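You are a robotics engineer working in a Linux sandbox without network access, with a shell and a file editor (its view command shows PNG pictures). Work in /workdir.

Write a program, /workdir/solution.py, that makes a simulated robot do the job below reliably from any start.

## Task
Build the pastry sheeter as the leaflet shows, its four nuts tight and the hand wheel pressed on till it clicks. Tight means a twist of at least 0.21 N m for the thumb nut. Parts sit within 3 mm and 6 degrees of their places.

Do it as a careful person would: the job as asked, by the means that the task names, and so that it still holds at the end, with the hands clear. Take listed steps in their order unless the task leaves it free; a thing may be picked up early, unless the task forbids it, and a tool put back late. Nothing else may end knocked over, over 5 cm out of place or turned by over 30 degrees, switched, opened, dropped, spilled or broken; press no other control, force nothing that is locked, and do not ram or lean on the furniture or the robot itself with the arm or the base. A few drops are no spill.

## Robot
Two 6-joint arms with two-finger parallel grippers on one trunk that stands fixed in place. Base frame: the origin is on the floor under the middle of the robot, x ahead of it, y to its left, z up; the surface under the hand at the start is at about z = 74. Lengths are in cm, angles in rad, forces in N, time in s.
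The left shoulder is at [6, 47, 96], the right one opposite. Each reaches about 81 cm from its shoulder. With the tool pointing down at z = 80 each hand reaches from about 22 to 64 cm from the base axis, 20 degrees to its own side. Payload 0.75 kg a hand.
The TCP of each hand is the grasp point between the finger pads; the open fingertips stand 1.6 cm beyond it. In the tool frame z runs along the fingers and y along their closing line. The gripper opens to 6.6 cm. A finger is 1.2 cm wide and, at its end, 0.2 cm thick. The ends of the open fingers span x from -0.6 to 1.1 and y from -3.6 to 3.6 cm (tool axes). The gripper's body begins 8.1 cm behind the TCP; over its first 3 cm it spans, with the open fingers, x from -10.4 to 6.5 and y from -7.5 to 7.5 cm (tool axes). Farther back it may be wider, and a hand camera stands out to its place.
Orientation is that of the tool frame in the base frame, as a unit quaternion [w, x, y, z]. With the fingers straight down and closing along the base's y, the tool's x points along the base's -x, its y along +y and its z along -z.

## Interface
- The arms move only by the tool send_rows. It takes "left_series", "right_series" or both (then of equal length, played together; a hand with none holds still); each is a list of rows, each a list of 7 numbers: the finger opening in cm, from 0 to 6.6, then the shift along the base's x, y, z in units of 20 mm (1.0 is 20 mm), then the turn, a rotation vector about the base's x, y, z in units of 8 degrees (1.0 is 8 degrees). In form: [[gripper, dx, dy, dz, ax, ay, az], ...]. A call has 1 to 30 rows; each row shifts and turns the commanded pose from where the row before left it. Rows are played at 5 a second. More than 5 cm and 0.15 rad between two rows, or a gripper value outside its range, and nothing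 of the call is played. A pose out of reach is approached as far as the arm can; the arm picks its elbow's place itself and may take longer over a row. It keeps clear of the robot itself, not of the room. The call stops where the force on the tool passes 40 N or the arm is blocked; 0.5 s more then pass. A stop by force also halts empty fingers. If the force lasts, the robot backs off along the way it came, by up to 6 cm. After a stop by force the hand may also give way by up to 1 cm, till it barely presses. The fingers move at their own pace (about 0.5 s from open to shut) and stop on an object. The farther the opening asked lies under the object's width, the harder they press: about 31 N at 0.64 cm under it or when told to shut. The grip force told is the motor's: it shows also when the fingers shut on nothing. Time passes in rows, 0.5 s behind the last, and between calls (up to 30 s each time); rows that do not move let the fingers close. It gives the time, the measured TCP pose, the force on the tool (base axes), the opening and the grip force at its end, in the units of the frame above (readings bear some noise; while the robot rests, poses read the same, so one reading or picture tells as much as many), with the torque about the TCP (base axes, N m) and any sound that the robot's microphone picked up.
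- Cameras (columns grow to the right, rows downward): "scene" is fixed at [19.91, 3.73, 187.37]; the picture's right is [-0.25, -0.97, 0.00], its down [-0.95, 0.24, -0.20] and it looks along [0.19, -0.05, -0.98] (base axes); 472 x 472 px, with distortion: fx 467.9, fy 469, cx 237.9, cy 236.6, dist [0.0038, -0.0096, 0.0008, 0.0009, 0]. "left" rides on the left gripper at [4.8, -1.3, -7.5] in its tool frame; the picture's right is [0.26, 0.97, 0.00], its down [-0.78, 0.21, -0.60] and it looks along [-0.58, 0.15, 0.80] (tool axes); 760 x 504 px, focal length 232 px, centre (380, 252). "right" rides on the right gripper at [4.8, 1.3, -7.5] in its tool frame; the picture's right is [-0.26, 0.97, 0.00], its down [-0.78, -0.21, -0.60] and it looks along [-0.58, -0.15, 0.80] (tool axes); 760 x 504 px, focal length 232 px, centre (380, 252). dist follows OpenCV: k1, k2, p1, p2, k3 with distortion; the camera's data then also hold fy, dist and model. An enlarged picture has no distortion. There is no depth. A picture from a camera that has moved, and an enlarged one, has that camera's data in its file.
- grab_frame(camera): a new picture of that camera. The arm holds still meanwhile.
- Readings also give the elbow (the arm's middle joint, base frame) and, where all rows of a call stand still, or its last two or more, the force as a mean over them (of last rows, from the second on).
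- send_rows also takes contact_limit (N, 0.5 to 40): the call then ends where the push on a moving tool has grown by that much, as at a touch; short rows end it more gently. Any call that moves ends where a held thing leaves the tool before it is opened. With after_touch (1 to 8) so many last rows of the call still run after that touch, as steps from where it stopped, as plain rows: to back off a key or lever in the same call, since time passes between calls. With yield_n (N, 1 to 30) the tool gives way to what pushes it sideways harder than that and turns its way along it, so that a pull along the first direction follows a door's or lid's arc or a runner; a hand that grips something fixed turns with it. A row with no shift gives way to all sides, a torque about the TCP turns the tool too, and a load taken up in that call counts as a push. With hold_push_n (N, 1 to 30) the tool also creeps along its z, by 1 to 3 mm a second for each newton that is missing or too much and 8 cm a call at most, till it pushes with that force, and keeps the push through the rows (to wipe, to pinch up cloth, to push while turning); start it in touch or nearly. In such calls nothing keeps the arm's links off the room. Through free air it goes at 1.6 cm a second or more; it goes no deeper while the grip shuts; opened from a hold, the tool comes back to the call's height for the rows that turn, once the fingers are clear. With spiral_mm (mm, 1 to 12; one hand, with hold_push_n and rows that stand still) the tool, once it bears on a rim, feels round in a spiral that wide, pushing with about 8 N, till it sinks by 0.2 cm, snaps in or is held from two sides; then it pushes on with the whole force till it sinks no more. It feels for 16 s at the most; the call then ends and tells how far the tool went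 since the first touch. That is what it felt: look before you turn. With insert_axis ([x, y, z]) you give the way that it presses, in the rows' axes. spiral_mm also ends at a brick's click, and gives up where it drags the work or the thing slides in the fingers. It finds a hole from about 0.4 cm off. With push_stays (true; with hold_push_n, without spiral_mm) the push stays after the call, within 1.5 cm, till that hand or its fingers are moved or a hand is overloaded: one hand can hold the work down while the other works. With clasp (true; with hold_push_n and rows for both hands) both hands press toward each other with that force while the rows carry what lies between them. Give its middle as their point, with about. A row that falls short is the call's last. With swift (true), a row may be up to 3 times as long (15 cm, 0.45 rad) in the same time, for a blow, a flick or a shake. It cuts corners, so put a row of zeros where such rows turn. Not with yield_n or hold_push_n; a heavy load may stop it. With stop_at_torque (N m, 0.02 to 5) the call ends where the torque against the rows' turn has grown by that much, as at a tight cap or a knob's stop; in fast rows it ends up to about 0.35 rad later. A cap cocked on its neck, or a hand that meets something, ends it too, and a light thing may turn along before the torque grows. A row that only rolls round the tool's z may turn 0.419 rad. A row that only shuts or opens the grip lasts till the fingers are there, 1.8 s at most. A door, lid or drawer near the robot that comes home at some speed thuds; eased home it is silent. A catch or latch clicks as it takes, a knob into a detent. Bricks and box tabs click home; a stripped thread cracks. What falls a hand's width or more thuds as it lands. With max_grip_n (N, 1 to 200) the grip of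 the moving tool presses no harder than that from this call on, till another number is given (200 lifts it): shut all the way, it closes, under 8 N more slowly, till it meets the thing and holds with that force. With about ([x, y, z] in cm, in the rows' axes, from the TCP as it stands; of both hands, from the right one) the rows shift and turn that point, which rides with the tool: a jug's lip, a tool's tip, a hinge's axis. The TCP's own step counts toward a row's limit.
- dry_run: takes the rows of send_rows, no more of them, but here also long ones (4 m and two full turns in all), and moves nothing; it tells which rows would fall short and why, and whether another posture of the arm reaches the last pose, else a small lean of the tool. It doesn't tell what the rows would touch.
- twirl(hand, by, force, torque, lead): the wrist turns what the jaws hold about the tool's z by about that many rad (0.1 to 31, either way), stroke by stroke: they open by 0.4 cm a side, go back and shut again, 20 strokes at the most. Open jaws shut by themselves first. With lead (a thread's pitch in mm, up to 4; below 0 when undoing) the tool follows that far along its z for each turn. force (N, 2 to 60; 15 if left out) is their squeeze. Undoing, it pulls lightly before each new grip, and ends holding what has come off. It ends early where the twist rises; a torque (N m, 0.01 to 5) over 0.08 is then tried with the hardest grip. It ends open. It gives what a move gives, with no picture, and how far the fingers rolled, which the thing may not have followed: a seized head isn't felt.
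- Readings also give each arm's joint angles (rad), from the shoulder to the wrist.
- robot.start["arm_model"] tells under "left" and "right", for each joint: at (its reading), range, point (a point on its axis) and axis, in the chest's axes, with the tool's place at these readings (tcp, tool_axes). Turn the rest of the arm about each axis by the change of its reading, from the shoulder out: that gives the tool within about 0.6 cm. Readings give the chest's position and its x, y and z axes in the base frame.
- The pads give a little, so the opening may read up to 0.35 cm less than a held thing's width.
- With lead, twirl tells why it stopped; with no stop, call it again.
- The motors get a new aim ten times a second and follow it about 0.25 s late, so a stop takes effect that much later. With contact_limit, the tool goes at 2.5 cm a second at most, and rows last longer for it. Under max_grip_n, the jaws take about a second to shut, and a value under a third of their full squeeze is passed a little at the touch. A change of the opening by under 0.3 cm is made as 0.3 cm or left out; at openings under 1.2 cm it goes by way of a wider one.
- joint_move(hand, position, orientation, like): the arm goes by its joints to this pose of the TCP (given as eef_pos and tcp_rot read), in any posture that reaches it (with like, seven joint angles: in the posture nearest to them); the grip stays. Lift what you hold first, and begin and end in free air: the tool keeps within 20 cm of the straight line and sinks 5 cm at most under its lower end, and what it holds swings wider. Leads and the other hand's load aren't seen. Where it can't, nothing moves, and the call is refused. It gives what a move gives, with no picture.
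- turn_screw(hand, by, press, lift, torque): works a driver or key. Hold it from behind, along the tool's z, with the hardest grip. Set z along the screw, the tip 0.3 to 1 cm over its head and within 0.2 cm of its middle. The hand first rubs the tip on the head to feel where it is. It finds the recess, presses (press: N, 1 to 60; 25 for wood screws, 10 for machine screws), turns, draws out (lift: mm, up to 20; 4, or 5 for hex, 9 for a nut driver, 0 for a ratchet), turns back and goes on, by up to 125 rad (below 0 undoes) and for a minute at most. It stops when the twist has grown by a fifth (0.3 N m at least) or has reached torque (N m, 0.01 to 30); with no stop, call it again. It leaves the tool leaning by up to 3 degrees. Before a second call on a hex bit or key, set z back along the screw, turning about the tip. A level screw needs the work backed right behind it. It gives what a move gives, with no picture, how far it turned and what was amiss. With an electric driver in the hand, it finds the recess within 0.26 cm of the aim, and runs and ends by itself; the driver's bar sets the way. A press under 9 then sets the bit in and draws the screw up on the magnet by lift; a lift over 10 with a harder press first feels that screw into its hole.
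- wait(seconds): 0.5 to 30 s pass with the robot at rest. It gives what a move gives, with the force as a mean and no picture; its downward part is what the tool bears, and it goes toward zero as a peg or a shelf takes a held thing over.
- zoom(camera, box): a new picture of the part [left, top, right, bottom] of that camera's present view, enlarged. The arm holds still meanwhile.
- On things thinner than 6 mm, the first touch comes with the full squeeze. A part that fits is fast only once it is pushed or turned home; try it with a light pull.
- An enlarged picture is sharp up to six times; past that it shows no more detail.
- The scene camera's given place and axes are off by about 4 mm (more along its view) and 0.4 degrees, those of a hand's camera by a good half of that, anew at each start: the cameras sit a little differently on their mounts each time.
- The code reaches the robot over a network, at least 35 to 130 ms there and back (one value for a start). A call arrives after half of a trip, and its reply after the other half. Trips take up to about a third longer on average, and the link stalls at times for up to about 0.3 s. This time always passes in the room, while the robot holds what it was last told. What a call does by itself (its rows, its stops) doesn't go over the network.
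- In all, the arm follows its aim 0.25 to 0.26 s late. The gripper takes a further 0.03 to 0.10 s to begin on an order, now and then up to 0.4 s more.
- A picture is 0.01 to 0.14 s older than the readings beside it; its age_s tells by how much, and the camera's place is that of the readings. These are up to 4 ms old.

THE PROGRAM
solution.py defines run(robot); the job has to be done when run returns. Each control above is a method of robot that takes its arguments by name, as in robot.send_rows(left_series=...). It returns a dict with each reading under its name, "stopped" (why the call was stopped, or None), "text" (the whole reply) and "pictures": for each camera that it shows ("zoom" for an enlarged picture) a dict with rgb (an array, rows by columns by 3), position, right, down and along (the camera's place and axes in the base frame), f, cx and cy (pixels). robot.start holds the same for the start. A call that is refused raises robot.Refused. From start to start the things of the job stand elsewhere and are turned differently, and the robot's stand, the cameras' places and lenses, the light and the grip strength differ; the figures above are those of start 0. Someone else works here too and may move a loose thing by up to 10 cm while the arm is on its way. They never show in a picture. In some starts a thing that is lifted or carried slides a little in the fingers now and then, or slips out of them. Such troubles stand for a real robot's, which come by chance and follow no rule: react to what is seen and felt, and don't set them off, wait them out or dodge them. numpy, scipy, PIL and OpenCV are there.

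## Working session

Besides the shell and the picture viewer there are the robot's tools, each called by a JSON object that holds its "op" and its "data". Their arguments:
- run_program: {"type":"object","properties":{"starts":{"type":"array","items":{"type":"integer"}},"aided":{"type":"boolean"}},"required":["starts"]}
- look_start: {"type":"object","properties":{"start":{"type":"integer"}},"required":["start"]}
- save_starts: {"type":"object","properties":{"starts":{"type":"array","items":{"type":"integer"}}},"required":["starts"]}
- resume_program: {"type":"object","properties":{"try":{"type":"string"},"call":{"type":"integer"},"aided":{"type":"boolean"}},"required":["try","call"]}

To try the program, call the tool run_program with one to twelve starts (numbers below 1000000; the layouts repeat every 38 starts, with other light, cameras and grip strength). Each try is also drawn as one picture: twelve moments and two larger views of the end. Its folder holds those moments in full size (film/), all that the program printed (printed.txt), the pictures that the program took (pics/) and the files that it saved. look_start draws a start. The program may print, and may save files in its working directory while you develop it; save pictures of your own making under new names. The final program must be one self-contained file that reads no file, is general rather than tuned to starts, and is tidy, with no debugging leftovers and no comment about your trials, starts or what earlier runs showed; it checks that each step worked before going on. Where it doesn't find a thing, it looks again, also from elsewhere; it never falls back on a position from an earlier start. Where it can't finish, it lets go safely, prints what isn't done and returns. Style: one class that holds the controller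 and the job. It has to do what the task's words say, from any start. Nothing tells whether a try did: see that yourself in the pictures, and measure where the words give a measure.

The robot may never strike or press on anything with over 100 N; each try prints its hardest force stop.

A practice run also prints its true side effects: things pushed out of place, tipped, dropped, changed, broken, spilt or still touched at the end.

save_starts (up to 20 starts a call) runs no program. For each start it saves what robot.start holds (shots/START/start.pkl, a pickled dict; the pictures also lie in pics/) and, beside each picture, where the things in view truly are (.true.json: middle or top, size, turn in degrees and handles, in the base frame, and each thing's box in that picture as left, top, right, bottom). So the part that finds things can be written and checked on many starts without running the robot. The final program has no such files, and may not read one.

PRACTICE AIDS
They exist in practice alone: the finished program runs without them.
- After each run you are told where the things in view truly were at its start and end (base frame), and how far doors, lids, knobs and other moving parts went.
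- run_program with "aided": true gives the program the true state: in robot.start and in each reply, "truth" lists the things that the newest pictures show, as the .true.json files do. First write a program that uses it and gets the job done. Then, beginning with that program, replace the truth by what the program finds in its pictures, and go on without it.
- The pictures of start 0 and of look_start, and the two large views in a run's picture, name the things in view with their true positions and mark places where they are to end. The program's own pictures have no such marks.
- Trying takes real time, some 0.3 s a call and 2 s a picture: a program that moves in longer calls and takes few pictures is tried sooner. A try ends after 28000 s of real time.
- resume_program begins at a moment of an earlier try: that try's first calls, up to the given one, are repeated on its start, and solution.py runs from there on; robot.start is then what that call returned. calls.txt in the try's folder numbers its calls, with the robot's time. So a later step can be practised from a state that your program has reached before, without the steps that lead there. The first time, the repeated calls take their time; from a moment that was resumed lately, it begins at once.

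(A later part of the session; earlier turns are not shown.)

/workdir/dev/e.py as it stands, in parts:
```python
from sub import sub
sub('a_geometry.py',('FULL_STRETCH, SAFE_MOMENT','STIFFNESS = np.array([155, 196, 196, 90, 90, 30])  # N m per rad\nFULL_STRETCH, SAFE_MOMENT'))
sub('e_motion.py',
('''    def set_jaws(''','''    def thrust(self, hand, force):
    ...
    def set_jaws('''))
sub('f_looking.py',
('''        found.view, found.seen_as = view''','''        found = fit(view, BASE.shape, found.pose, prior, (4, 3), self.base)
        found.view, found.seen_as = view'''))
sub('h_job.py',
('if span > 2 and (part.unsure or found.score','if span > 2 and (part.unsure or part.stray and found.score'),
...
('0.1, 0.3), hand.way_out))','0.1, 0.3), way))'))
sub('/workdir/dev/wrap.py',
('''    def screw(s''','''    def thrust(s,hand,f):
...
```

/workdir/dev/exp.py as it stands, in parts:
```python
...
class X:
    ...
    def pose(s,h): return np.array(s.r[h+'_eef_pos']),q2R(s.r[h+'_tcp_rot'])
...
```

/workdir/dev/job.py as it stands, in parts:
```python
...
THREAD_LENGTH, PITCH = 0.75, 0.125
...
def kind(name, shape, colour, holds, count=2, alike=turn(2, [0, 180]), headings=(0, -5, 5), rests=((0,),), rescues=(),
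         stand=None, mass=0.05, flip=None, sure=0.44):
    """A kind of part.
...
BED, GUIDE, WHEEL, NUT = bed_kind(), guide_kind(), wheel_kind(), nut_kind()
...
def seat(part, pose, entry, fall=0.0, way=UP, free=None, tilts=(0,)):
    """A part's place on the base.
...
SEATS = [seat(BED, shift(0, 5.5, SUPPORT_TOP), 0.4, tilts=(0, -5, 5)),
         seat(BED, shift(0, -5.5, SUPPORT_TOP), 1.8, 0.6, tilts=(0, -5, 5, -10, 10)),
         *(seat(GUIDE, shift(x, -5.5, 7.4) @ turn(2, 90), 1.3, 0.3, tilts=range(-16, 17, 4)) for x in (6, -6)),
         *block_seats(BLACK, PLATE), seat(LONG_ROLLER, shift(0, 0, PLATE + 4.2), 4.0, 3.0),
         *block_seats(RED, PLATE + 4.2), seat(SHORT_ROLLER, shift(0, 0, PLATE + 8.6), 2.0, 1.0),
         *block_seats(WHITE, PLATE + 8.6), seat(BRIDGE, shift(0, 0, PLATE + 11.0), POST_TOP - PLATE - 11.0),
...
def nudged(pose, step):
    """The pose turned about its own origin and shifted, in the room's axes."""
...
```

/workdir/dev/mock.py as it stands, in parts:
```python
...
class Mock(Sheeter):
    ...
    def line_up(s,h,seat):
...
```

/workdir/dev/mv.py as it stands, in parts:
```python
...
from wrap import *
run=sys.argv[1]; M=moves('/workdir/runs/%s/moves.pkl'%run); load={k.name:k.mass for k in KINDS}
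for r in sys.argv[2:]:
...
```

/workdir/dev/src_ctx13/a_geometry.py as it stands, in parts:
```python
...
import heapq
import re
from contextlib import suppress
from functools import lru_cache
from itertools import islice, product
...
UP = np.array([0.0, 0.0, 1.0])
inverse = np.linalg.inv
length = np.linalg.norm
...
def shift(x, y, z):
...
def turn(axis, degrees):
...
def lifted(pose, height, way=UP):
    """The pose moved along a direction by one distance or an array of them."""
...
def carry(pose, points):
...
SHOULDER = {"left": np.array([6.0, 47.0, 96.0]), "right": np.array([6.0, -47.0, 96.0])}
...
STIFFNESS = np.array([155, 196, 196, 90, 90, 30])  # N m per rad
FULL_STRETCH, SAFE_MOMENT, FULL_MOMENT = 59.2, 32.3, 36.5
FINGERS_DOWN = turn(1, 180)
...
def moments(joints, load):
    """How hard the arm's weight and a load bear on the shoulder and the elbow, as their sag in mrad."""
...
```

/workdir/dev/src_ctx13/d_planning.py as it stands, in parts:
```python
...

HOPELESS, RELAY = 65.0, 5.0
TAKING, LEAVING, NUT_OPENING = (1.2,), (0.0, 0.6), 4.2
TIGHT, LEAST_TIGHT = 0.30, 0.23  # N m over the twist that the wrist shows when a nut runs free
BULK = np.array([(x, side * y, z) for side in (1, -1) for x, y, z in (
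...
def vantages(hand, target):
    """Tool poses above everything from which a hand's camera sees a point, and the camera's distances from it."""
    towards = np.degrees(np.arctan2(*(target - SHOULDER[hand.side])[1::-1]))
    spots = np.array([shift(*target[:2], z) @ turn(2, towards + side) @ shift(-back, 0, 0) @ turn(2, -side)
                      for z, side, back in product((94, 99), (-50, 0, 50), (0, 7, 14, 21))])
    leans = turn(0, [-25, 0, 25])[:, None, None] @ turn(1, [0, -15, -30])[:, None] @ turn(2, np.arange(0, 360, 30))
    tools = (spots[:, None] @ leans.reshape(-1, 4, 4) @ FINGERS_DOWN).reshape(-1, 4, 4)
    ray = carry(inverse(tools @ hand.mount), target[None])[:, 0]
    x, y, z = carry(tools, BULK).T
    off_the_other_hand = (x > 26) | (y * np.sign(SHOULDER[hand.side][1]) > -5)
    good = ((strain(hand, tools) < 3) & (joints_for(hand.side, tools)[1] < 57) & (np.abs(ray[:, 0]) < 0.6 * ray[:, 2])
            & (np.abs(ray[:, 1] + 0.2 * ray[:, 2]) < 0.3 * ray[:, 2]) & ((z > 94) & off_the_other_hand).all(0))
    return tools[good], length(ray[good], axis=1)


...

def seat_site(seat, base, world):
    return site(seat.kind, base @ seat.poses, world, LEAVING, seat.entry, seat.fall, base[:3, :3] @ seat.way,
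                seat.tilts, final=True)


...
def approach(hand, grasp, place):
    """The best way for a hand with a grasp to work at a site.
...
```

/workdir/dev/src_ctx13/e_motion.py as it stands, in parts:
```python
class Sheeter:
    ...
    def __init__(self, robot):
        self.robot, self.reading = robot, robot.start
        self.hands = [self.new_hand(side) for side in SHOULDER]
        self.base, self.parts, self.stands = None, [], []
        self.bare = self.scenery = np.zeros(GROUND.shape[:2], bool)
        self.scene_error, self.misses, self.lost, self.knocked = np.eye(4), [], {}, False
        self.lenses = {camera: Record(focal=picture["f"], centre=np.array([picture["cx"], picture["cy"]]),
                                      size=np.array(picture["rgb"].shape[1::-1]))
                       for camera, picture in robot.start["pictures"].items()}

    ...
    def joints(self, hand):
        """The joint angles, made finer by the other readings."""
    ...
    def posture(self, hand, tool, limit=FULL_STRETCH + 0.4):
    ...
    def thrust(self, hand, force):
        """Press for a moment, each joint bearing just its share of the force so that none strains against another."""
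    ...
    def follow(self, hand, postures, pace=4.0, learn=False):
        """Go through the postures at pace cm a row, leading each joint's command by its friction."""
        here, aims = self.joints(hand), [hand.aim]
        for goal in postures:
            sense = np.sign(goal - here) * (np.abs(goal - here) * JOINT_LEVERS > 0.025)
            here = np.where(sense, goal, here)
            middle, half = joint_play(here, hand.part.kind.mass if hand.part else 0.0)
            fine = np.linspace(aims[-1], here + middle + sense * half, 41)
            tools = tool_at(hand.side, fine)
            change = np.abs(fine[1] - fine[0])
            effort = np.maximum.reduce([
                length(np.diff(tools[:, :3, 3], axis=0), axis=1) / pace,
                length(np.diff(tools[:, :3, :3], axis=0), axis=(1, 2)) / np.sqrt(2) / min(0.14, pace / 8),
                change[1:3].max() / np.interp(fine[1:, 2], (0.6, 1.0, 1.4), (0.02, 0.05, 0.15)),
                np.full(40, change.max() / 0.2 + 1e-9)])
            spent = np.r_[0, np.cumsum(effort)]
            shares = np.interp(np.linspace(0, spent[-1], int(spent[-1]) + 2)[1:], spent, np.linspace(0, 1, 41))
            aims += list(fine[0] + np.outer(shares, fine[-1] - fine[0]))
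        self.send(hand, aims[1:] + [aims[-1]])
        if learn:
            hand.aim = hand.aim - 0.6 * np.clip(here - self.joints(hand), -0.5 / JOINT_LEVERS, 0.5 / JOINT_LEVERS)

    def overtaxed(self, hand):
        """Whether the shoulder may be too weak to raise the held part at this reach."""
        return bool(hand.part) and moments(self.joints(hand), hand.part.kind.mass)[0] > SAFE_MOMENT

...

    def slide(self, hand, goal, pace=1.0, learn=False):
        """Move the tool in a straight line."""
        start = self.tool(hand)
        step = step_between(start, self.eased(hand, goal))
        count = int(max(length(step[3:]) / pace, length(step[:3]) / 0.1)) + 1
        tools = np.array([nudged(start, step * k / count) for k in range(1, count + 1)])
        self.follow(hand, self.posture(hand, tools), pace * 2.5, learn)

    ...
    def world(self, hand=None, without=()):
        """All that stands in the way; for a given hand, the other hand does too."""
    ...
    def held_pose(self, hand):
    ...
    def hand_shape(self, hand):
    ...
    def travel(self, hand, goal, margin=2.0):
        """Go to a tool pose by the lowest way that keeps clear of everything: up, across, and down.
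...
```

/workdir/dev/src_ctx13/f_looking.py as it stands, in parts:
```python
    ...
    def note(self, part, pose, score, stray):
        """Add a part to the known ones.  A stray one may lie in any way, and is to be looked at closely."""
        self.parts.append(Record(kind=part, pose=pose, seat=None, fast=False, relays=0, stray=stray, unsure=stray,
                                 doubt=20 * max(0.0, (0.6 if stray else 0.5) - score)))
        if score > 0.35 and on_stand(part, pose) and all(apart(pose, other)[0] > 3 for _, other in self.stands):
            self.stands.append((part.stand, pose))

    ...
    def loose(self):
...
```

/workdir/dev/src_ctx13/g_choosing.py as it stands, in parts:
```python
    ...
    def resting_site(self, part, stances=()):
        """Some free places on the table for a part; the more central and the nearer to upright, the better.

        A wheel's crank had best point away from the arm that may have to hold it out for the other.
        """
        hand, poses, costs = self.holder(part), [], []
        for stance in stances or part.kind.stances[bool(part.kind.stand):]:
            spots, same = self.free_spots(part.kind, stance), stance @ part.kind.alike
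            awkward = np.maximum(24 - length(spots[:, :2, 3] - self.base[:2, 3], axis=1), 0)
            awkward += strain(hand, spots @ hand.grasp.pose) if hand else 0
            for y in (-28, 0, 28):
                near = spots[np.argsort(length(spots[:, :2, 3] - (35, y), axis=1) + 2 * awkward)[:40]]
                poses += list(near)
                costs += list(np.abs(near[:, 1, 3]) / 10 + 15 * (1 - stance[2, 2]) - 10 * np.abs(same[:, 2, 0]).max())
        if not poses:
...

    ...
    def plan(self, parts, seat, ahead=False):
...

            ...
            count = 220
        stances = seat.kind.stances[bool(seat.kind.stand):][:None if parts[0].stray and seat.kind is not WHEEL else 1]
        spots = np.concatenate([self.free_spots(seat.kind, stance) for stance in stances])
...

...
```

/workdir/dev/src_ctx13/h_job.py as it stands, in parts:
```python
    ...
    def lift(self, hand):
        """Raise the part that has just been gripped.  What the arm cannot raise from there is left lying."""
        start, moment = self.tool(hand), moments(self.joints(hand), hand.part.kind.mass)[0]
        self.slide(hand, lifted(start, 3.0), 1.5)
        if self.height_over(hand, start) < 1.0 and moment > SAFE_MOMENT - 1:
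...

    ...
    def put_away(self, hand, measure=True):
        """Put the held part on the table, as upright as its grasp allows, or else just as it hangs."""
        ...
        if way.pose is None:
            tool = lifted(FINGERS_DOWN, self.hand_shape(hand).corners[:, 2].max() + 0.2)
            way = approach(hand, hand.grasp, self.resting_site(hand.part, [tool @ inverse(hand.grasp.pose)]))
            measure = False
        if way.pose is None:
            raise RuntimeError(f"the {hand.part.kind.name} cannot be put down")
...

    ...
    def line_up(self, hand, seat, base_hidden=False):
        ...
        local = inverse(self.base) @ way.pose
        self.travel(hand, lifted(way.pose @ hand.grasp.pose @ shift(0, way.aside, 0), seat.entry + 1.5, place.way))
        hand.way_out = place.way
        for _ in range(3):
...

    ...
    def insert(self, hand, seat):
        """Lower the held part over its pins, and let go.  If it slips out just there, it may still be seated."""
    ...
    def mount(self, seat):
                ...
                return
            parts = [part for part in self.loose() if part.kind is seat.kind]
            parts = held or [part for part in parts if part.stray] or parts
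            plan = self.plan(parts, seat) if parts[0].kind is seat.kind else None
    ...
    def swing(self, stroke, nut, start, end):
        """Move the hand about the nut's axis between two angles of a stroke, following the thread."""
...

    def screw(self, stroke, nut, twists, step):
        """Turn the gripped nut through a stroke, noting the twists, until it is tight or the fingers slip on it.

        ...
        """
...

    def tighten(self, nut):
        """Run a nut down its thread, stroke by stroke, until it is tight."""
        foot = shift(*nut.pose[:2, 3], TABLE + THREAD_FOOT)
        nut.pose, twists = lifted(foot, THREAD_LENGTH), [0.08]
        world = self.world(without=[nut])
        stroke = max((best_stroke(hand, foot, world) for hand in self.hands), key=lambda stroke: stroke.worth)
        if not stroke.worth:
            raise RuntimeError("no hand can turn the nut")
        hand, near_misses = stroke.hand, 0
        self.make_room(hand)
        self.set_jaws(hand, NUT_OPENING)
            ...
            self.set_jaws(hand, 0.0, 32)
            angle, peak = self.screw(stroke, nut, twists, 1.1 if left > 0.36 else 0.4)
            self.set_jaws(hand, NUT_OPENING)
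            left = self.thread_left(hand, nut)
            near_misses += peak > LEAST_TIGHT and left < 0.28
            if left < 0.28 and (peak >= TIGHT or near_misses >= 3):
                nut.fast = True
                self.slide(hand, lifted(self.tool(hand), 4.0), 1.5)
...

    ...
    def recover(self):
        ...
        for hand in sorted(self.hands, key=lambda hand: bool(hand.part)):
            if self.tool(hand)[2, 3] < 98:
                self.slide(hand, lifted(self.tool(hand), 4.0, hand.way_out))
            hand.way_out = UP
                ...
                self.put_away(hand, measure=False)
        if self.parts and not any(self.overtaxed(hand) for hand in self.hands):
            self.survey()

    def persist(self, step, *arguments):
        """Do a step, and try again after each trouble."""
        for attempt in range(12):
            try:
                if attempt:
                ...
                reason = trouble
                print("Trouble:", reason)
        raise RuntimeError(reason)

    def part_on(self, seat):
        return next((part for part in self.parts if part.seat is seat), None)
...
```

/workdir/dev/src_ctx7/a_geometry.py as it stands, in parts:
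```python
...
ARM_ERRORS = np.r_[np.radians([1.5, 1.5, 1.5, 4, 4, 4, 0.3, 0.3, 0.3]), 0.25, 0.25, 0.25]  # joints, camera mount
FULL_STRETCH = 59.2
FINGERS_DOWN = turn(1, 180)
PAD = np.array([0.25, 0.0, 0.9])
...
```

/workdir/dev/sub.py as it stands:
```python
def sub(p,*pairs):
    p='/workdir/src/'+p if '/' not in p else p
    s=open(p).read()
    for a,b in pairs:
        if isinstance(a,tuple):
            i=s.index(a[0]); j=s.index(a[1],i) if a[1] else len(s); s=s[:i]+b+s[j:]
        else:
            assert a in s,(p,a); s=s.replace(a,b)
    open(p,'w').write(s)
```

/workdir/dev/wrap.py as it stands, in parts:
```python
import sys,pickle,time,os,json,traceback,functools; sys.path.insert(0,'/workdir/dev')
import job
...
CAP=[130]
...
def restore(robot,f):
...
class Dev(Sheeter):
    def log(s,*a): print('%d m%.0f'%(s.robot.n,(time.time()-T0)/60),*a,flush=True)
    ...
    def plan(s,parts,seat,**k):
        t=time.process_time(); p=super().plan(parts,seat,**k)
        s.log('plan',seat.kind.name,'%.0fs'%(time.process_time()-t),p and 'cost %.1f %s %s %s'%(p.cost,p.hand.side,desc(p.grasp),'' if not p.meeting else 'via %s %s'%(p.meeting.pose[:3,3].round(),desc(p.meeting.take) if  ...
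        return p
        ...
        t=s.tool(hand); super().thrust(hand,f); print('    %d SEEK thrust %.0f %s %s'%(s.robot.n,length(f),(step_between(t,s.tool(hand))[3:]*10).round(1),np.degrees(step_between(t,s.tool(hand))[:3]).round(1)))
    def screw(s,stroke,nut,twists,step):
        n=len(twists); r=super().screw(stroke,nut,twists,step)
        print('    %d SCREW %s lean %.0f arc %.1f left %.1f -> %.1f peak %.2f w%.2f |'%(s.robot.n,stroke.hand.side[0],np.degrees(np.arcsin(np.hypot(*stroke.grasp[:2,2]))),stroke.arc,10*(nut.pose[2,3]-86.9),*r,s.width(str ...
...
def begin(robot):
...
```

```bash
cd /workdir; export OMP_NUM_THREADS=1 OPENBLAS_NUM_THREADS=1; cat > /tmp/e1.py <<'E'
import sys; sys.path.insert(0,'/workdir/dev')
from sub import sub
sub('h_job.py',
(('    def screw(self','    def tighten(self'),'''    def screw(self, stroke, nut, step):
        """Turn the gripped nut through a stroke, until it is tight or the fingers slip on it.

        Returns the angle, and how far the twists, over the wrist's own friction, go to prove that the nut is tight.
        """
        hand, twists, angle, proof = stroke.hand, nut.twists, 0.0, 0.0
        while angle < stroke.arc and proof < 1:
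            idle = np.clip(np.median(twists[:20]), 0.02, 0.12)
            goal = min(angle + (0.1 if max(twists[-3:]) > idle + 0.12 else step), stroke.arc)
            self.swing(stroke, nut, angle, goal)
            angle, tool = goal, self.tool(hand)
            twists.append(tool[:3, 2] @ self.reading[hand.side + "_wrist_torque"] / tool[2, 2])
            steady = np.mean(twists[-stroke.samples:]) - idle
            proof = max(proof, 1.0 * (steady > TIGHT), 0.4 * (steady > LEAST_TIGHT), 0.2 * (twists[-1] - idle > TIGHT))
            if length((tool @ inverse(stroke.grasp) - nut.pose)[:2, 3]) > 0.4:
                break
        return angle, proof

'''),
('        nut.pose, twists = lifted(foot, THREAD_LENGTH), [0.08]\n        world = self.world(without=[nut])\n','        nut.pose, world = lifted(foot, THREAD_LENGTH), self.world(without=[nut])\n'),
('        hand, near_misses = stroke.hand, 0\n','        hand = stroke.hand\n'),
('angle, peak = self.screw(stroke, nut, twists, 1.1','angle, proof = self.screw(stroke, nut, 1.1'),
('''            near_misses += peak > LEAST_TIGHT and left < 0.28
            if left < 0.28 and (peak >= TIGHT or near_misses >= 3):
''','''            nut.proof += proof * (left < 0.28)
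            if nut.proof > 0.9:
'''),
# B
('''        self.travel(hand, lifted(way.pose @ hand.grasp.pose @ shift(0, way.aside, 0), seat.entry + 1.5, place.way))
''','''        before = lifted(way.pose @ hand.grasp.pose @ shift(0, way.aside, 0), seat.entry + 1.5, place.way)
        if self.burden(hand) < LAST_MOMENT or length((self.held_pose(hand) - way.pose)[:2, 3]) > 1.5:
            self.travel(hand, before)
'''),
('''        start, moment = self.tool(hand), moments(self.joints(hand), hand.part.kind.mass)[0]
''','''        start, moment = self.tool(hand), self.burden(hand)
'''),
('''            if self.tool(hand)[2, 3] < 98:
''','''            if self.tool(hand)[2, 3] < 98 and not (hand.stops and self.burden(hand) > LAST_MOMENT):
'''),
('not any(self.overtaxed(hand) for hand in self.hands)','all(self.burden(hand) < SAFE_MOMENT for hand in self.hands)'),
# C
('''            tool = lifted(FINGERS_DOWN, self.hand_shape(hand).corners[:, 2].max() + 0.2)
            way = approach(hand, hand.grasp, self.resting_site(hand.part, [tool @ inverse(hand.grasp.pose)]))
            measure = False
''','''            tools = turn(1, (-45, 0, 45) if hand.part.kind is WHEEL else (0,)) @ FINGERS_DOWN
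            tools[:, 2, 3] = 0.2 - carry(tools, self.hand_shape(hand).corners)[..., 2].min(1)
            stances = list(tools @ inverse(hand.grasp.pose))
            way, measure = approach(hand, hand.grasp, self.resting_site(hand.part, stances)), False
'''),
# D
('''        """Do a step, and try again after each trouble."""
        for attempt in range(12):
''','''        """Do a step, and try again after each trouble for as long as patience lasts."""
        self.deadline = self.time_spent() + PATIENCE
        for attempt in range(12):
'''),
('''                print("Trouble:", reason)
''','''                print("Trouble:", reason)
                if self.time_spent() > self.deadline:
                    break
'''),
('''    def persist(self''','''    def time_spent(self):
        return self.reading["clock"] + time.process_time()

    def persist(self'''),
('''            parts = [part for part in self.loose() if part.kind is seat.kind]
''','''            if not held and self.time_spent() > self.deadline:
                break
            parts = [part for part in self.loose() if part.kind is seat.kind]
'''))
sub('e_motion.py',
(('    def overtaxed(self','    def slide(self'),'''    def burden(self, hand):
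        """The moment with which a laden arm bears on its shoulder."""
        return moments(self.joints(hand), hand.part.kind.mass)[0] if hand.part else 0.0

    def eased(self, hand, goal):
        """A goal that is not meant to lift, sunk and tilted a little so that an overtaxed shoulder need not rise."""
        rise, spent = (goal - self.tool(hand))[2, 3], self.burden(hand) > LAST_MOMENT
        if self.burden(hand) < SAFE_MOMENT or rise > (2.9 if spent else 1.5):
            return goal
        axis, sink = np.cross(UP, goal[:3, 3] - SHOULDER[hand.side]), max(rise, 0) + 1.0 if spent else 0.4
        steps = np.linspace(0, np.r_[0.04 * axis / length(axis), -sink * UP], 40)
        goals = np.array([nudged(goal, step) for step in steps])
        return goals[min(np.sum(self.posture(hand, goals)[:, 1] < self.joints(hand)[1]), len(goals) - 1)]

'''),
('''        here, aims = self.joints(hand), [hand.aim]
''','''        here, aims, spent = self.joints(hand), [hand.aim], self.burden(hand) > LAST_MOMENT
'''),
('''            here = np.where(sense, goal, here)
''','''            sense[1] *= not (spent and 0 < here[1] - goal[1] < 0.02)
            here = np.where(sense, goal, here)
'''),
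('''        self.base, self.parts, self.stands = None, [], []
''','''        self.base, self.parts, self.stands, self.deadline = None, [], [], np.inf
'''))
sub('a_geometry.py',('FULL_STRETCH, SAFE_MOMENT, FULL_MOMENT = 59.2, 32.3, 36.5','FULL_STRETCH = 59.2\nSAFE_MOMENT, LAST_MOMENT, FULL_MOMENT = 32.3, 35.3, 36.5  # the shoulder lifts for sure, hardly, and not at all'),('import re\n','import re\nimport time\n'))
sub('d_planning.py',('HOPELESS, RELAY = 65.0, 5.0\n','HOPELESS, RELAY = 65.0, 5.0\nPATIENCE = 1200.0  # seconds of moving and thinking for one step\n'))
sub('f_looking.py',('''                                 doubt=20 * max(0.0, (0.6 if stray else 0.5) - score)))''','''                                 doubt=20 * max(0.0, (0.6 if stray else 0.5) - score), twists=[0.08], proof=0.0))'''))
sub('g_choosing.py',('for stance in stances or part.kind.stances[bool(part.kind.stand):]:','for stance in stances or table_stances(part.kind):'),
('stances = seat.kind.stances[bool(seat.kind.stand):][:None if parts[0].stray and seat.kind is not WHEEL else 1]','stances = table_stances(seat.kind)[:None if parts[0].stray else 1]'))
sub('d_planning.py',('def seat_site(','''def table_stances(part):
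    """The stances in which a kind of part may be left on the bare table."""
    return part.stances[bool(part.stand):][:1 if part is WHEEL else None]


def seat_site('''))
sub('/workdir/dev/wrap.py',('def screw(s,stroke,nut,twists,step):\n        n=len(twists); r=super().screw(stroke,nut,twists,step)','def screw(s,stroke,nut,step):\n        twists=nut.twists; n=len(twists); r=super().screw(stroke,nut,step)'))
E
python /tmp/e1.py; ./mk.sh; grep -n "overtaxed" dev/job.py dev/wrap.py dev/mock.py; awk 'length>120' dev/job.py; cat dev/mock.py | head -90
```

```text
dev/job.py:1275:        """A goal that is not meant to lift, sunk and tilted a little so that an overtaxed shoulder need not rise."""
from tplan import *
import job
job.joint_play=lambda *a:(np.zeros(6),np.zeros(6))
def nm(k): return k.name[:2]+k.name.split()[-1][:2]
def desc(g):
    z=g.pose[:3,2]; return '%+.1f/%+.0f%s'%(carry(g.pose,PAD[None])[0,0],np.degrees(np.arcsin(np.clip(z[0] if abs(z[1])<.05 else np.hypot(*z[:2]),-1,1))),('*' if abs(g.pose[0,1])>.7 else '')+('' if g.final else '~'))
class Mock(Sheeter):
    def joints(s,h): return h.aim.copy()
    def width(s,h): return h.grasp.width if h.part else h.opening
    def send(s,h,aims,**k):
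        A=np.array(aims); d=joints_for(h.side,tool_at(h.side,A))[1]; s.dmax=max(s.dmax,d.max()); s.calls+=(len(A)+29)//30; s.rows+=len(A)
        if (A<JOINT_LIMITS[0]-.25).any() or (A>JOINT_LIMITS[1]+.12).any(): s.out.append('LIM%s'%np.flatnonzero(((A<JOINT_LIMITS[0]-.25)|(A>JOINT_LIMITS[1]+.12)).any(0)))
        h.aim=A[-1]
    def seek(s,h,way,force=6): s.reading={'text':'heard: snap'}
    def grips(s,*a): return True
    def sight(s,h,part,span): part.unsure=False
    def feel(s,h):
        g=h.grasp
        if g.square is not None and SQUARE: h.grasp=Record(**{**vars(g),'pose':g.square})
        h.grasp.cost=0.0; h.part.pose=s.tool(h)@inverse(h.grasp.pose)
    def sight_base(s,*a): return Record(pose=s.base,score=1,seen=200)
    def check_seated(s,*a): pass
    def survey(s):
        for h in s.hands: s.park(h)
    def search(s,k): pass
    def lose(s,part,why): raise RuntimeError(why+" (%.0f,%.0f)"%tuple(part.pose[:2,3]))
    def take_command(s,*a): pass
    def pick(s,h,part,pose,g):
        s.out.append('%s%s%s'%('>A' if s.holder(part) else '',h.side[0],desc(g))); super().pick(h,part,pose,g)
    def set_down(s,h,spot,*a,**k): s.out.append('>T(%.0f,%.0f%s)'%(*spot.pose[:2,3],'' if spot.pose[2,2]>.9 else ' r%.0f'%np.degrees(np.arccos(spot.pose[2,2])))); super().set_down(h,spot,*a,**k)
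    def nudge(s,part):
        a=part.pose[:2,3]; super().nudge(part); s.out.append('NUDGE(%.0f,%.0f)+(%.0f,%.0f)'%(*a,*(part.pose[:2,3]-a))); part.doubt=0.0; s.cost=max(s.cost,40)
    def line_up(s,h,seat):
        t,f=super().line_up(h,seat); z=(t@inverse(h.grasp.pose))[:3,2]@(s.base@seat.pose)[:3,2]
        if z<.999 and (seat.kind is BED or seat.kind is GUIDE): s.out.append('tilt%.0f'%np.degrees(np.arccos(z)))
        return t,f
    def plan(s,*a,**k):
        p=super().plan(*a,**k)
        if p: s.cost=max(s.cost,p.cost); VERB and s.out.append('[%.0f]'%p.cost)
        return p
    def tighten(s,nut):
        foot=shift(*nut.pose[:2,3],TABLE+THREAD_FOOT); world=join(*(moved(sh,T) for sh,T in s.standing() if T is not nut.pose))
        st=max((best_stroke(h,foot,world) for h in s.hands),key=lambda x:x.worth)
        if not st.worth: raise RuntimeError('no stroke')
        lean=np.degrees(np.arccos(-st.grasp[2,2]))
        if lean>15 or st.arc<1: s.out.append('STROKE%.0f/%.1f'%(lean,st.arc)); s.cost=max(s.cost,15)
        nut.fast=True
SQUARE=True; import os; VERB=os.environ.get('VERB')
def make(n):
    S=load(n%100); rng=np.random.default_rng(n); S.__class__=Mock
    for h in S.hands:
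        h.offsets=np.radians(rng.normal(size=6)*(.4,.4,.4,2.3,2.3,2.3))*(n>=100); h.aim=S.posture(h,S.parking(h))
    for p in S.parts: p.fast=False; p.relays=0; p.stray=False
    small=[p for p in S.parts if p.kind.stand is None and p.kind is not BRIDGE]
    kinds=[k for k in (NUT,WHEEL,GUIDE,BLACK,RED,WHITE) for _ in range(k.count-sum(p.kind is k for p in S.parts))]
    if n>=100:
        for i in rng.choice(len(small),4,replace=False): S.forget(small[i]); kinds.append(small[i].kind)
    for k in kinds:
        P=S.free_spots(k,np.eye(4)); d=np.min([length((P[:,:3,3]-x)[:,:2],axis=1) for x in SHOULDER.values()],0)
        P=P[(d<69)&(P[:,0,3]>25)&(P[:,1,3]<S.base[1,3]+20)&(P[:,1,3]>S.base[1,3]-45)]
        S.parts.append(Record(kind=k,pose=P[rng.integers(len(P))]@turn(2,rng.uniform(-5,5)),seat=None,doubt=0.0,unsure=False,stray=False,fast=False,relays=0))
    S.calls=S.rows=0; return S
def step(S,name,f,*a):
    S.out=[]; S.cost=0; S.dmax=0; t=time.time(); ok=True
    try: f(*a)
    except RuntimeError as e:
        S.out.append('FAIL '+str(e)[:40]); ok=False
        for h in S.hands: h.part=h.grasp=None; h.aim=S.posture(h,S.parking(h))
    t=time.time()-t
    if not ok or '@' in name or S.cost>SHOW or S.dmax>59.3 or t>15 or any(x.startswith('LIM') for x in S.out): S.lines.append('%s c%.0f %s%s%s'%(name,S.cost,' '.join(S.out[:9]+S.out[9:][-1:]),' d%.1f'%S.dmax if S.dmax>58.9 else '',' %.0fs'%t if t>8 else ''))
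    return ok
import os
FALL=float(os.environ.get('FALL',0)); SHOW=float(os.environ.get('SHOW',18))
def simulate(n):
    rng=np.random.default_rng(n+7); S=make(n); S.lines=[]; t0=time.time(); good=step(S,'ahead',S.fetch_ahead)
    for i,seat in enumerate(SEATS):
        tag=''
        if FALL and rng.random()<FALL:
            p=next(p for p in S.loose() if p.kind is seat.kind); St=p.kind.stances[len(p.kind.stances)>1:]; st=St[rng.integers(len(St))]
            o=p.pose[:2,3]; S.forget(p); P=S.free_spots(p.kind,st); S.parts.append(p); P=P[np.argsort(length(P[:,:2,3]-o-rng.normal(size=2)*4,axis=1))[:60]]
            p.pose=P[rng.integers(len(P))]; p.stray=p.unsure=True
            if p.kind is WHEEL: p.pose=resting_poses(WHEEL,p.pose[:3,3],0,height_map(sketch()))[30+rng.integers(30)]
            tag='@r%.0f(%.0f,%.0f)'%(np.degrees(np.arccos(st[2,2])),*p.pose[:2,3])
        if not step(S,'%d%s'%(i,nm(seat.kind))+tag,S.complete,seat):
            good=False; p=S.part_on(seat) or next(p for p in S.parts if p.kind is seat.kind and not p.seat); p.seat=seat; p.pose=S.base@seat.pose
    import resource; return '%d %s %.0fs %dM (%.0f,%.0f)%.0f: %s'%(n,'ok' if good else 'BAD',time.time()-t0,resource.getrusage(0).ru_maxrss//1024,*S.base[:2,3],np.degrees(np.arctan2(*S.base[1::-1,0])),' | '.join(S.lines))
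if __name__=='__main__':
    from multiprocessing import Pool
    cv2.setNumThreads(1)
    ns=[n for a in sys.argv[1:] for n in (range(int(a.split('-')[0]),int(a.split('-')[-1])+1))]
```

```bash
cd /workdir; export OMP_NUM_THREADS=1 OPENBLAS_NUM_THREADS=1; python - <<'E'
import sys; sys.path.insert(0,'/workdir/dev')
from sub import sub
sub('/workdir/dev/mock.py',("def line_up(s,h,seat):\n        t,f=super().line_up(h,seat)","def time_spent(s): return 0\n    def thrust(s,h,f): s.reading={'text':'heard: snap'}\n    def line_up(s,h,seat,*a):\n        t,f=super().line_up(h,seat,*a)"),("S.calls=S.rows=0;","S.deadline=np.inf; S.calls=S.rows=0;"))
E
cd dev; time timeout 560 python mock.py 22 32 29 0 | cut -c1-400
```

```text
multiprocessing.pool.RemoteTraceback: 
"""
Traceback (most recent call last):
  File "/workdir/dev/mock.py", line 77, in simulate
    rng=np.random.default_rng(n+7); S=make(n); S.lines=[]; t0=time.time(); good=step(S,'ahead',S.fetch_ahead)
                                                                                ~~~~^^^^^^^^^^^^^^^^^^^^^^^^^
  File "/workdir/dev/mock.py", line 67, in step
    try: f(*a)
         ~^^^^
  File "/workdir/dev/job.py", line 2210, in fetch_ahead
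    self.pick(plan.hand, part, plan.pose, plan.grasp)
    ~~~~~~~~~^^^^^^^^^^^^^^^^^^^^^^^^^^^^^^^^^^^^^^^^
  File "/workdir/dev/mock.py", line 29, in pick
    s.out.append('%s%s%s'%('>A' if s.holder(part) else '',h.side[0],desc(g))); super().pick(h,part,pose,g)
                                                                               ~~~~~~~~~~~~^^^^^^^^^^^^^^^
  File "/workdir/dev/job.py", line 1904, in pick
    self.slide(hand, lifted(part.pose @ grasp.pose, 2.6, way), learn=True)
    ~~~~~~~~~~^^^^^^^^^^^^^^^^^^^^^^^^^^^^^^^^^^^^^^^^^^^^^^^^^^^^^^^^^^^^
  File "/workdir/dev/job.py", line 1290, in slide
    self.follow(hand, self.posture(hand, tools), pace * 2.5, learn)
    ~~~~~~~~~~~^^^^^^^^^^^^^^^^^^^^^^^^^^^^^^^^^^^^^^^^^^^^^^^^^^^^
  File "/workdir/dev/job.py", line 1252, in follow
    sense[1] *= not (spent and 0 < here[1] - goal[1] < 0.02)
                     ^^^^^^^^^^^^^^^^^^^^^^^^^^^^^^^^^^^^^^
ValueError: The truth value of an array with more than one element is ambiguous. Use a.any() or a.all()
"""

The above exception was the direct cause of the following exception:

Traceback (most recent call last):
  File "/workdir/dev/mock.py", line 94, in <module>
    for l in P.imap(simulate,ns): print(l,flush=True)
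             ~~~~~~^^^^^^^^^^^^^
ValueError: The truth value of an array with more than one element is ambiguous. Use a.any() or a.all()

real	0m3.276s
user	0m4.974s
sys	0m0.181s
```

```bash
cd /workdir; export OMP_NUM_THREADS=1 OPENBLAS_NUM_THREADS=1; ls runs/058_start61 | grep state | tail -22 | tr '\n' ' '; ls runs/058_start70 runs/058_start60 | grep "state.*s6" ; cat > /tmp/t_pa.py <<'E'
import sys; sys.path.insert(0,'/workdir/dev')
from wrap import *
class R: start={}; Refused=Exception
for f in ('052_start23/state_0732_press.pkl','052_start9/state_0703_press.pkl','052_start29/state_0693_press.pkl'):
    S=restore(R(),'/workdir/runs/'+f); h=[h for h in S.hands if h.part][0]
    def sd(hand,way,measure): print(f,'cost %.1f'%way.cost,'tilt %.0f'%np.degrees(np.arccos(way.pose[2,2])),way.pose[:3,3],way.fall,measure, carry(way.pose,WHEEL.shape.corners)[:,2].min())
    S.set_down=sd; t=time.time(); S.put_away(h); print(time.time()-t)
E
python /tmp/t_pa.py
```

```text
state_1238_tighten.pkl state_1342_s16.pkl state_1366_tighten.pkl state_1469_s17.pkl state_1635_rec.pkl state_1635_s17.pkl state_1691_rec.pkl state_1691_s17.pkl state_1710_rec.pkl state_1710_s17.pkl state_1858_rec.pkl state_1858_s17.pkl state_2004_rec.pkl state_2004_s17.pkl state_2053_rec.pkl state_2053_s17.pkl state_2092_rec.pkl state_2092_s17.pkl state_2231_rec.pkl state_2231_s17.pkl state_2381_rec.pkl state_2381_s17.pkl state_0359_s6.pkl
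state_0385_s6.pkl
state_0409_s6.pkl
state_0413_s6.pkl
state_0444_s6.pkl
state_0278_s6.pkl
state_0305_s6.pkl
state_0338_s6.pkl
052_start23/state_0732_press.pkl cost 5.8 tilt 67 [32.34 -3.32 77.43] 0.0 False 74.2
0.6510050296783447
052_start9/state_0703_press.pkl cost 4.7 tilt 60 [30.1   1.62 77.2 ] 0.0 False 74.2
0.5973920822143555
052_start29/state_0693_press.pkl cost 6.5 tilt 62 [ 28.39 -13.13  77.27] 0.0 False 74.2
0.7067775726318359
```

```bash
cd /workdir; export OMP_NUM_THREADS=1 OPENBLAS_NUM_THREADS=1; python - <<'E'
import sys; sys.path.insert(0,'/workdir/dev')
from sub import sub
sub('e_motion.py',("here, aims, spent = self.joints(hand)","here, aims, weary = self.joints(hand)"),("not (spent and 0 <","not (weary and 0 <"),("rise, spent = (goal","rise, weary = (goal"),("2.9 if spent","2.9 if weary"),("1.0 if spent","1.0 if weary"))
sub('h_job.py',("(-45, 0, 45)","(-50, 0, 50)"))
E
./mk.sh; cd dev; time timeout 560 python mock.py 22 32 29 0 | cut -c1-400; python /tmp/t_pa.py
```

```text
22 ok 23s 122M (50,1)-93: ahead c22 r+0.0/+39~ >T(28,8) | 0dobe c23 l-6.0/+30 tilt5
32 ok 25s 119M (52,0)79: 1dobe c22 l-1.5/+10 >Ar+4.5/-40 | 2dogu c24 r+0.0/+0* >T(28,1) l-1.0/+40 tilt16 | 3dogu c20 r-2.0/-15 tilt16 d59.1
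29 ok 48s 122M (43,6)-1: 4blbl c35 r+0.0/+0 >T(31,-7) l+0.0/+35 26s | 17hawh c44 r+0.0/+14~ >T(28,-12) r+0.0/+20 >Al+2.7/+72
0 ok 22s 133M (46,2)-90: ahead c20 r+0.0/+24~ >T(28,-0)
052_start23/state_0732_press.pkl cost 4.9 tilt 62 [30.74 -2.13 77.3 ] 0.0 False 74.2
0.6537189483642578
052_start9/state_0703_press.pkl cost 4.5 tilt 55 [29.86 -0.65 77.03] 0.0 False 74.19999999999999
0.5833296775817871
052_start29/state_0693_press.pkl cost 6.5 tilt 57 [35.95 28.78 77.11] 0.0 False 74.19999999999999
0.7446956634521484
real	1m12.725s
user	1m58.339s
sys	0m0.684s
```

```bash
cd /workdir; cat > dev/main_roll.py <<'E'
import os; os.environ['OMP_NUM_THREADS']=os.environ['OPENBLAS_NUM_THREADS']='1'
import sys; sys.path.insert(0,'/workdir/dev')
from wrap import *
CAP[0]=17
def run(robot):
    s,resumed=begin(robot)
    try:
        s.persist(s.get_ready); s.persist(s.fetch_ahead)
        for seat in SEATS[:8]: s.persist(s.complete,seat)
        s.log('DONE')
    except Exception: traceback.print_exc(file=sys.stdout); s.log('FAILED cpu %.0f'%time.process_time())
E
cp dev/main_roll.py solution.py; ls dev/resume.txt dev/keepviews; df -h /workdir | tail -1
```

```text
/dev/vda        252G   17G   65G  21% /
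ls: cannot access 'dev/resume.txt': No such file or directory
ls: cannot access 'dev/keepviews': No such file or directory
```

{"op": "run_program", "data": {"starts": [60,70,22,32]}}

```text
start 60: the program ran to its end; ended at 623 s after 407 calls; force stops 0; side effects: none; picture: runs/059_start60/film.png
truly, at the start (base frame, cm): sheeter base middle [50.1, 1.2, 81.1], turned -93.0 degrees; black bearing block middle [43.3, -14.9, 76.1], turned -86.0 degrees; black bearing block middle [33.7, -19.0, 76.1], turned 94.0 degrees; red bearing block middle [63.3, -15.7, 76.2], turned 141.0 degrees; red bearing block middle [50.2, -43.5, 76.2], turned -86.0 degrees; white bearing block middle [34.5, -33.6, 75.2], turned -79.0 degrees; white bearing block middle [30.8, -39.9, 75.2], turned -61.0 degrees; long-axle roller middle [30.9, 26.6, 77.0], turned 169.0 degrees; short-axle roller middle [38.6, 26.6, 77.0], turned 169.0 degrees; steel dough bed middle [49.5, 29.0, 75.4], turned -101.0 degrees; yellow dough guide middle [72.1, -26.3, 74.9], turned -121.0 degrees; steel dough bed middle [58.3, 27.2, 75.4], turned -101.0 degrees; yellow dough guide middle [56.9, -16.3, 74.9], turned -7.0 degrees; bridge plate middle [45.5, -30.0, 75.5], turned -90.0 degrees; thumb nut middle [35.3, 9.9, 74.7], turned -99.0 degrees; thumb nut middle [30.5, 1.8, 74.7], turned 69.0 degrees
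truly, at the end (base frame, cm): sheeter base middle [50.0, 1.2, 81.1], turned -93.0 degrees; black bearing block middle [50.4, 10.0, 77.5], turned -92.0 degrees; black bearing block middle [49.7, -7.6, 77.5], turned -92.0 degrees; red bearing block middle [63.3, -15.7, 76.2], turned 141.0 degrees; red bearing block middle [49.7, -7.5, 81.8], turned 87.0 degrees; white bearing block middle [34.5, -33.6, 75.2], turned -79.0 degrees; white bearing block middle [30.8, -39.9, 75.2], turned -61.0 degrees; long-axle roller middle [50.0, -0.2, 79.6], turned -2.0 degrees; short-axle roller middle [38.7, 26.6, 77.0], turned 169.0 degrees; steel dough bed middle [55.6, 1.0, 81.2], turned 87.0 degrees; yellow dough guide middle [44.2, -4.5, 82.4], turned -94.0 degrees; steel dough bed middle [44.5, 1.5, 81.2], turned -93.0 degrees; yellow dough guide middle [44.8, 7.5, 82.4], turned 87.0 degrees; bridge plate middle [45.5, -30.0, 75.5], turned -90.0 degrees; thumb nut middle [35.3, 9.9, 74.7], turned -99.0 degrees; thumb nut middle [30.5, 1.8, 74.7], turned 69.0 degrees

start 70: the program ran to its end; ended at 630 s after 420 calls; force stops 1, the hardest at 40 N; side effects: none; picture: runs/059_start70/film.png
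truly, at the start (base frame, cm): sheeter base middle [52.1, 0.5, 81.1], turned 79.0 degrees; black bearing block middle [32.5, -7.6, 76.1], turned -93.0 degrees; black bearing block middle [32.4, -18.6, 76.1], turned 83.0 degrees; red bearing block middle [31.6, -28.2, 76.2], turned -82.0 degrees; red bearing block middle [32.7, -32.7, 76.2], turned -85.0 degrees; white bearing block middle [31.4, -37.0, 75.2], turned -85.0 degrees; white bearing block middle [35.7, -43.4, 75.2], turned 98.0 degrees; long-axle roller middle [30.8, 24.5, 77.0], turned 171.0 degrees; short-axle roller middle [38.6, 24.7, 77.0], turned 171.0 degrees; steel dough bed middle [49.4, 26.9, 75.4], turned -89.0 degrees; yellow dough guide middle [55.8, -39.3, 74.9], turned 167.0 degrees; steel dough bed middle [58.4, 27.1, 75.4], turned -89.0 degrees; yellow dough guide middle [55.0, -28.8, 74.9], turned 110.0 degrees; bridge plate middle [44.3, -29.4, 75.5], turned -90.0 degrees; thumb nut middle [36.1, 9.2, 74.7], turned -130.0 degrees; thumb nut middle [37.0, 1.0, 74.7], turned 39.0 degrees
truly, at the end (base frame, cm): sheeter base middle [52.1, 0.5, 81.1], turned 79.0 degrees; black bearing block middle [53.7, 9.2, 77.5], turned -100.0 degrees; black bearing block middle [50.5, -8.2, 77.5], turned -100.0 degrees; red bearing block middle [53.7, 9.2, 81.8], turned -100.0 degrees; red bearing block middle [32.7, -32.7, 76.2], turned -85.0 degrees; white bearing block middle [31.4, -37.0, 75.2], turned -85.0 degrees; white bearing block middle [35.7, -43.4, 75.2], turned 98.0 degrees; long-axle roller middle [52.3, 1.9, 79.6], turned -10.0 degrees; short-axle roller middle [38.6, 24.7, 77.0], turned 171.0 degrees; steel dough bed middle [46.7, 1.5, 81.2], turned -100.0 degrees; yellow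 dough guide middle [58.5, 5.3, 82.4], turned -101.0 degrees; steel dough bed middle [57.4, -0.6, 81.2], turned -100.0 degrees; yellow dough guide middle [56.4, -6.4, 82.4], turned 79.0 degrees; bridge plate middle [44.3, -29.4, 75.5], turned -90.0 degrees; thumb nut middle [36.1, 9.2, 74.7], turned -130.0 degrees; thumb nut middle [37.0, 1.0, 74.7], turned 39.0 degrees

start 22: the program ran to its end; ended at 615 s after 405 calls; force stops 0; side effects: none; picture: runs/059_start22/film.png
truly, at the start (base frame, cm): sheeter base middle [50.1, 1.2, 81.1], turned -93.0 degrees; black bearing block middle [43.3, -14.9, 76.1], turned -86.0 degrees; black bearing block middle [33.7, -19.0, 76.1], turned 94.0 degrees; red bearing block middle [63.3, -15.7, 76.2], turned 141.0 degrees; red bearing block middle [50.2, -43.5, 76.2], turned -86.0 degrees; white bearing block middle [34.5, -33.6, 75.2], turned -79.0 degrees; white bearing block middle [30.8, -39.9, 75.2], turned -61.0 degrees; long-axle roller middle [30.9, 26.6, 77.0], turned 169.0 degrees; short-axle roller middle [38.6, 26.6, 77.0], turned 169.0 degrees; steel dough bed middle [49.5, 29.0, 75.4], turned -101.0 degrees; yellow dough guide middle [72.1, -26.3, 74.9], turned -121.0 degrees; steel dough bed middle [58.3, 27.2, 75.4], turned -101.0 degrees; yellow dough guide middle [56.9, -16.3, 74.9], turned -7.0 degrees; bridge plate middle [45.5, -30.0, 75.5], turned -90.0 degrees; thumb nut middle [35.3, 9.9, 74.7], turned -99.0 degrees; thumb nut middle [30.5, 1.8, 74.7], turned 69.0 degrees
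truly, at the end (base frame, cm): sheeter base middle [50.1, 1.2, 81.1], turned -93.0 degrees; black bearing block middle [50.5, 9.9, 77.5], turned -93.0 degrees; black bearing block middle [49.6, -7.6, 77.5], turned -93.0 degrees; red bearing block middle [63.3, -15.7, 76.2], turned 141.0 degrees; red bearing block middle [49.6, -7.6, 81.8], turned 89.0 degrees; white bearing block middle [34.5, -33.6, 75.2], turned -79.0 degrees; white bearing block middle [30.8, -39.9, 75.2], turned -61.0 degrees; long-axle roller middle [49.9, -0.4, 79.6], turned -3.0 degrees; short-axle roller middle [38.6, 26.6, 77.0], turned 169.0 degrees; steel dough bed middle [55.6, 1.0, 81.2], turned 87.0 degrees; yellow dough guide middle [44.2, -4.6, 82.4], turned -94.0 degrees; steel dough bed middle [44.5, 1.4, 81.2], turned -93.0 degrees; yellow dough guide middle [44.9, 7.5, 82.4], turned 87.0 degrees; bridge plate middle [45.5, -30.0, 75.5], turned -90.0 degrees; thumb nut middle [35.3, 9.9, 74.7], turned -99.0 degrees; thumb nut middle [30.5, 1.8, 74.7], turned 69.0 degrees

start 32: the program ran to its end; ended at 689 s after 441 calls; force stops 0; side effects: none; picture: runs/059_start32/film.png
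truly, at the start (base frame, cm): sheeter base middle [52.1, 0.5, 81.1], turned 79.0 degrees; black bearing block middle [32.5, -7.6, 76.1], turned -93.0 degrees; black bearing block middle [32.4, -18.6, 76.1], turned 83.0 degrees; red bearing block middle [31.6, -28.2, 76.2], turned -82.0 degrees; red bearing block middle [32.7, -32.7, 76.2], turned -85.0 degrees; white bearing block middle [31.4, -37.0, 75.2], turned -85.0 degrees; white bearing block middle [35.7, -43.4, 75.2], turned 98.0 degrees; long-axle roller middle [30.8, 24.5, 77.0], turned 171.0 degrees; short-axle roller middle [38.6, 24.7, 77.0], turned 171.0 degrees; steel dough bed middle [49.4, 26.9, 75.4], turned -89.0 degrees; yellow dough guide middle [55.8, -39.3, 74.9], turned 167.0 degrees; steel dough bed middle [58.4, 27.1, 75.4], turned -89.0 degrees; yellow dough guide middle [55.0, -28.8, 74.9], turned 110.0 degrees; bridge plate middle [44.3, -29.4, 75.5], turned -90.0 degrees; thumb nut middle [36.1, 9.2, 74.7], turned -130.0 degrees; thumb nut middle [37.0, 1.0, 74.7], turned 39.0 degrees
truly, at the end (base frame, cm): sheeter base middle [52.1, 0.5, 81.1], turned 80.0 degrees; black bearing block middle [53.7, 9.2, 77.5], turned -101.0 degrees; black bearing block middle [50.4, -8.2, 77.5], turned -100.0 degrees; red bearing block middle [53.6, 9.2, 81.8], turned -101.0 degrees; red bearing block middle [32.7, -32.7, 76.2], turned -85.0 degrees; white bearing block middle [31.4, -37.0, 75.2], turned -85.0 degrees; white bearing block middle [35.7, -43.4, 75.2], turned 98.0 degrees; long-axle roller middle [52.3, 2.1, 79.6], turned -11.0 degrees; short-axle roller middle [38.5, 24.8, 77.0], turned 171.0 degrees; steel dough bed middle [46.6, 1.4, 81.2], turned -100.0 degrees; yellow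 dough guide middle [58.7, 5.4, 82.4], turned -101.0 degrees; steel dough bed middle [57.6, -0.6, 81.2], turned -100.0 degrees; yellow dough guide middle [56.5, -6.4, 82.4], turned 80.0 degrees; bridge plate middle [44.3, -29.4, 75.5], turned -90.0 degrees; thumb nut middle [36.1, 9.2, 74.7], turned -130.0 degrees; thumb nut middle [37.0, 1.0, 74.7], turned 39.0 degrees
```

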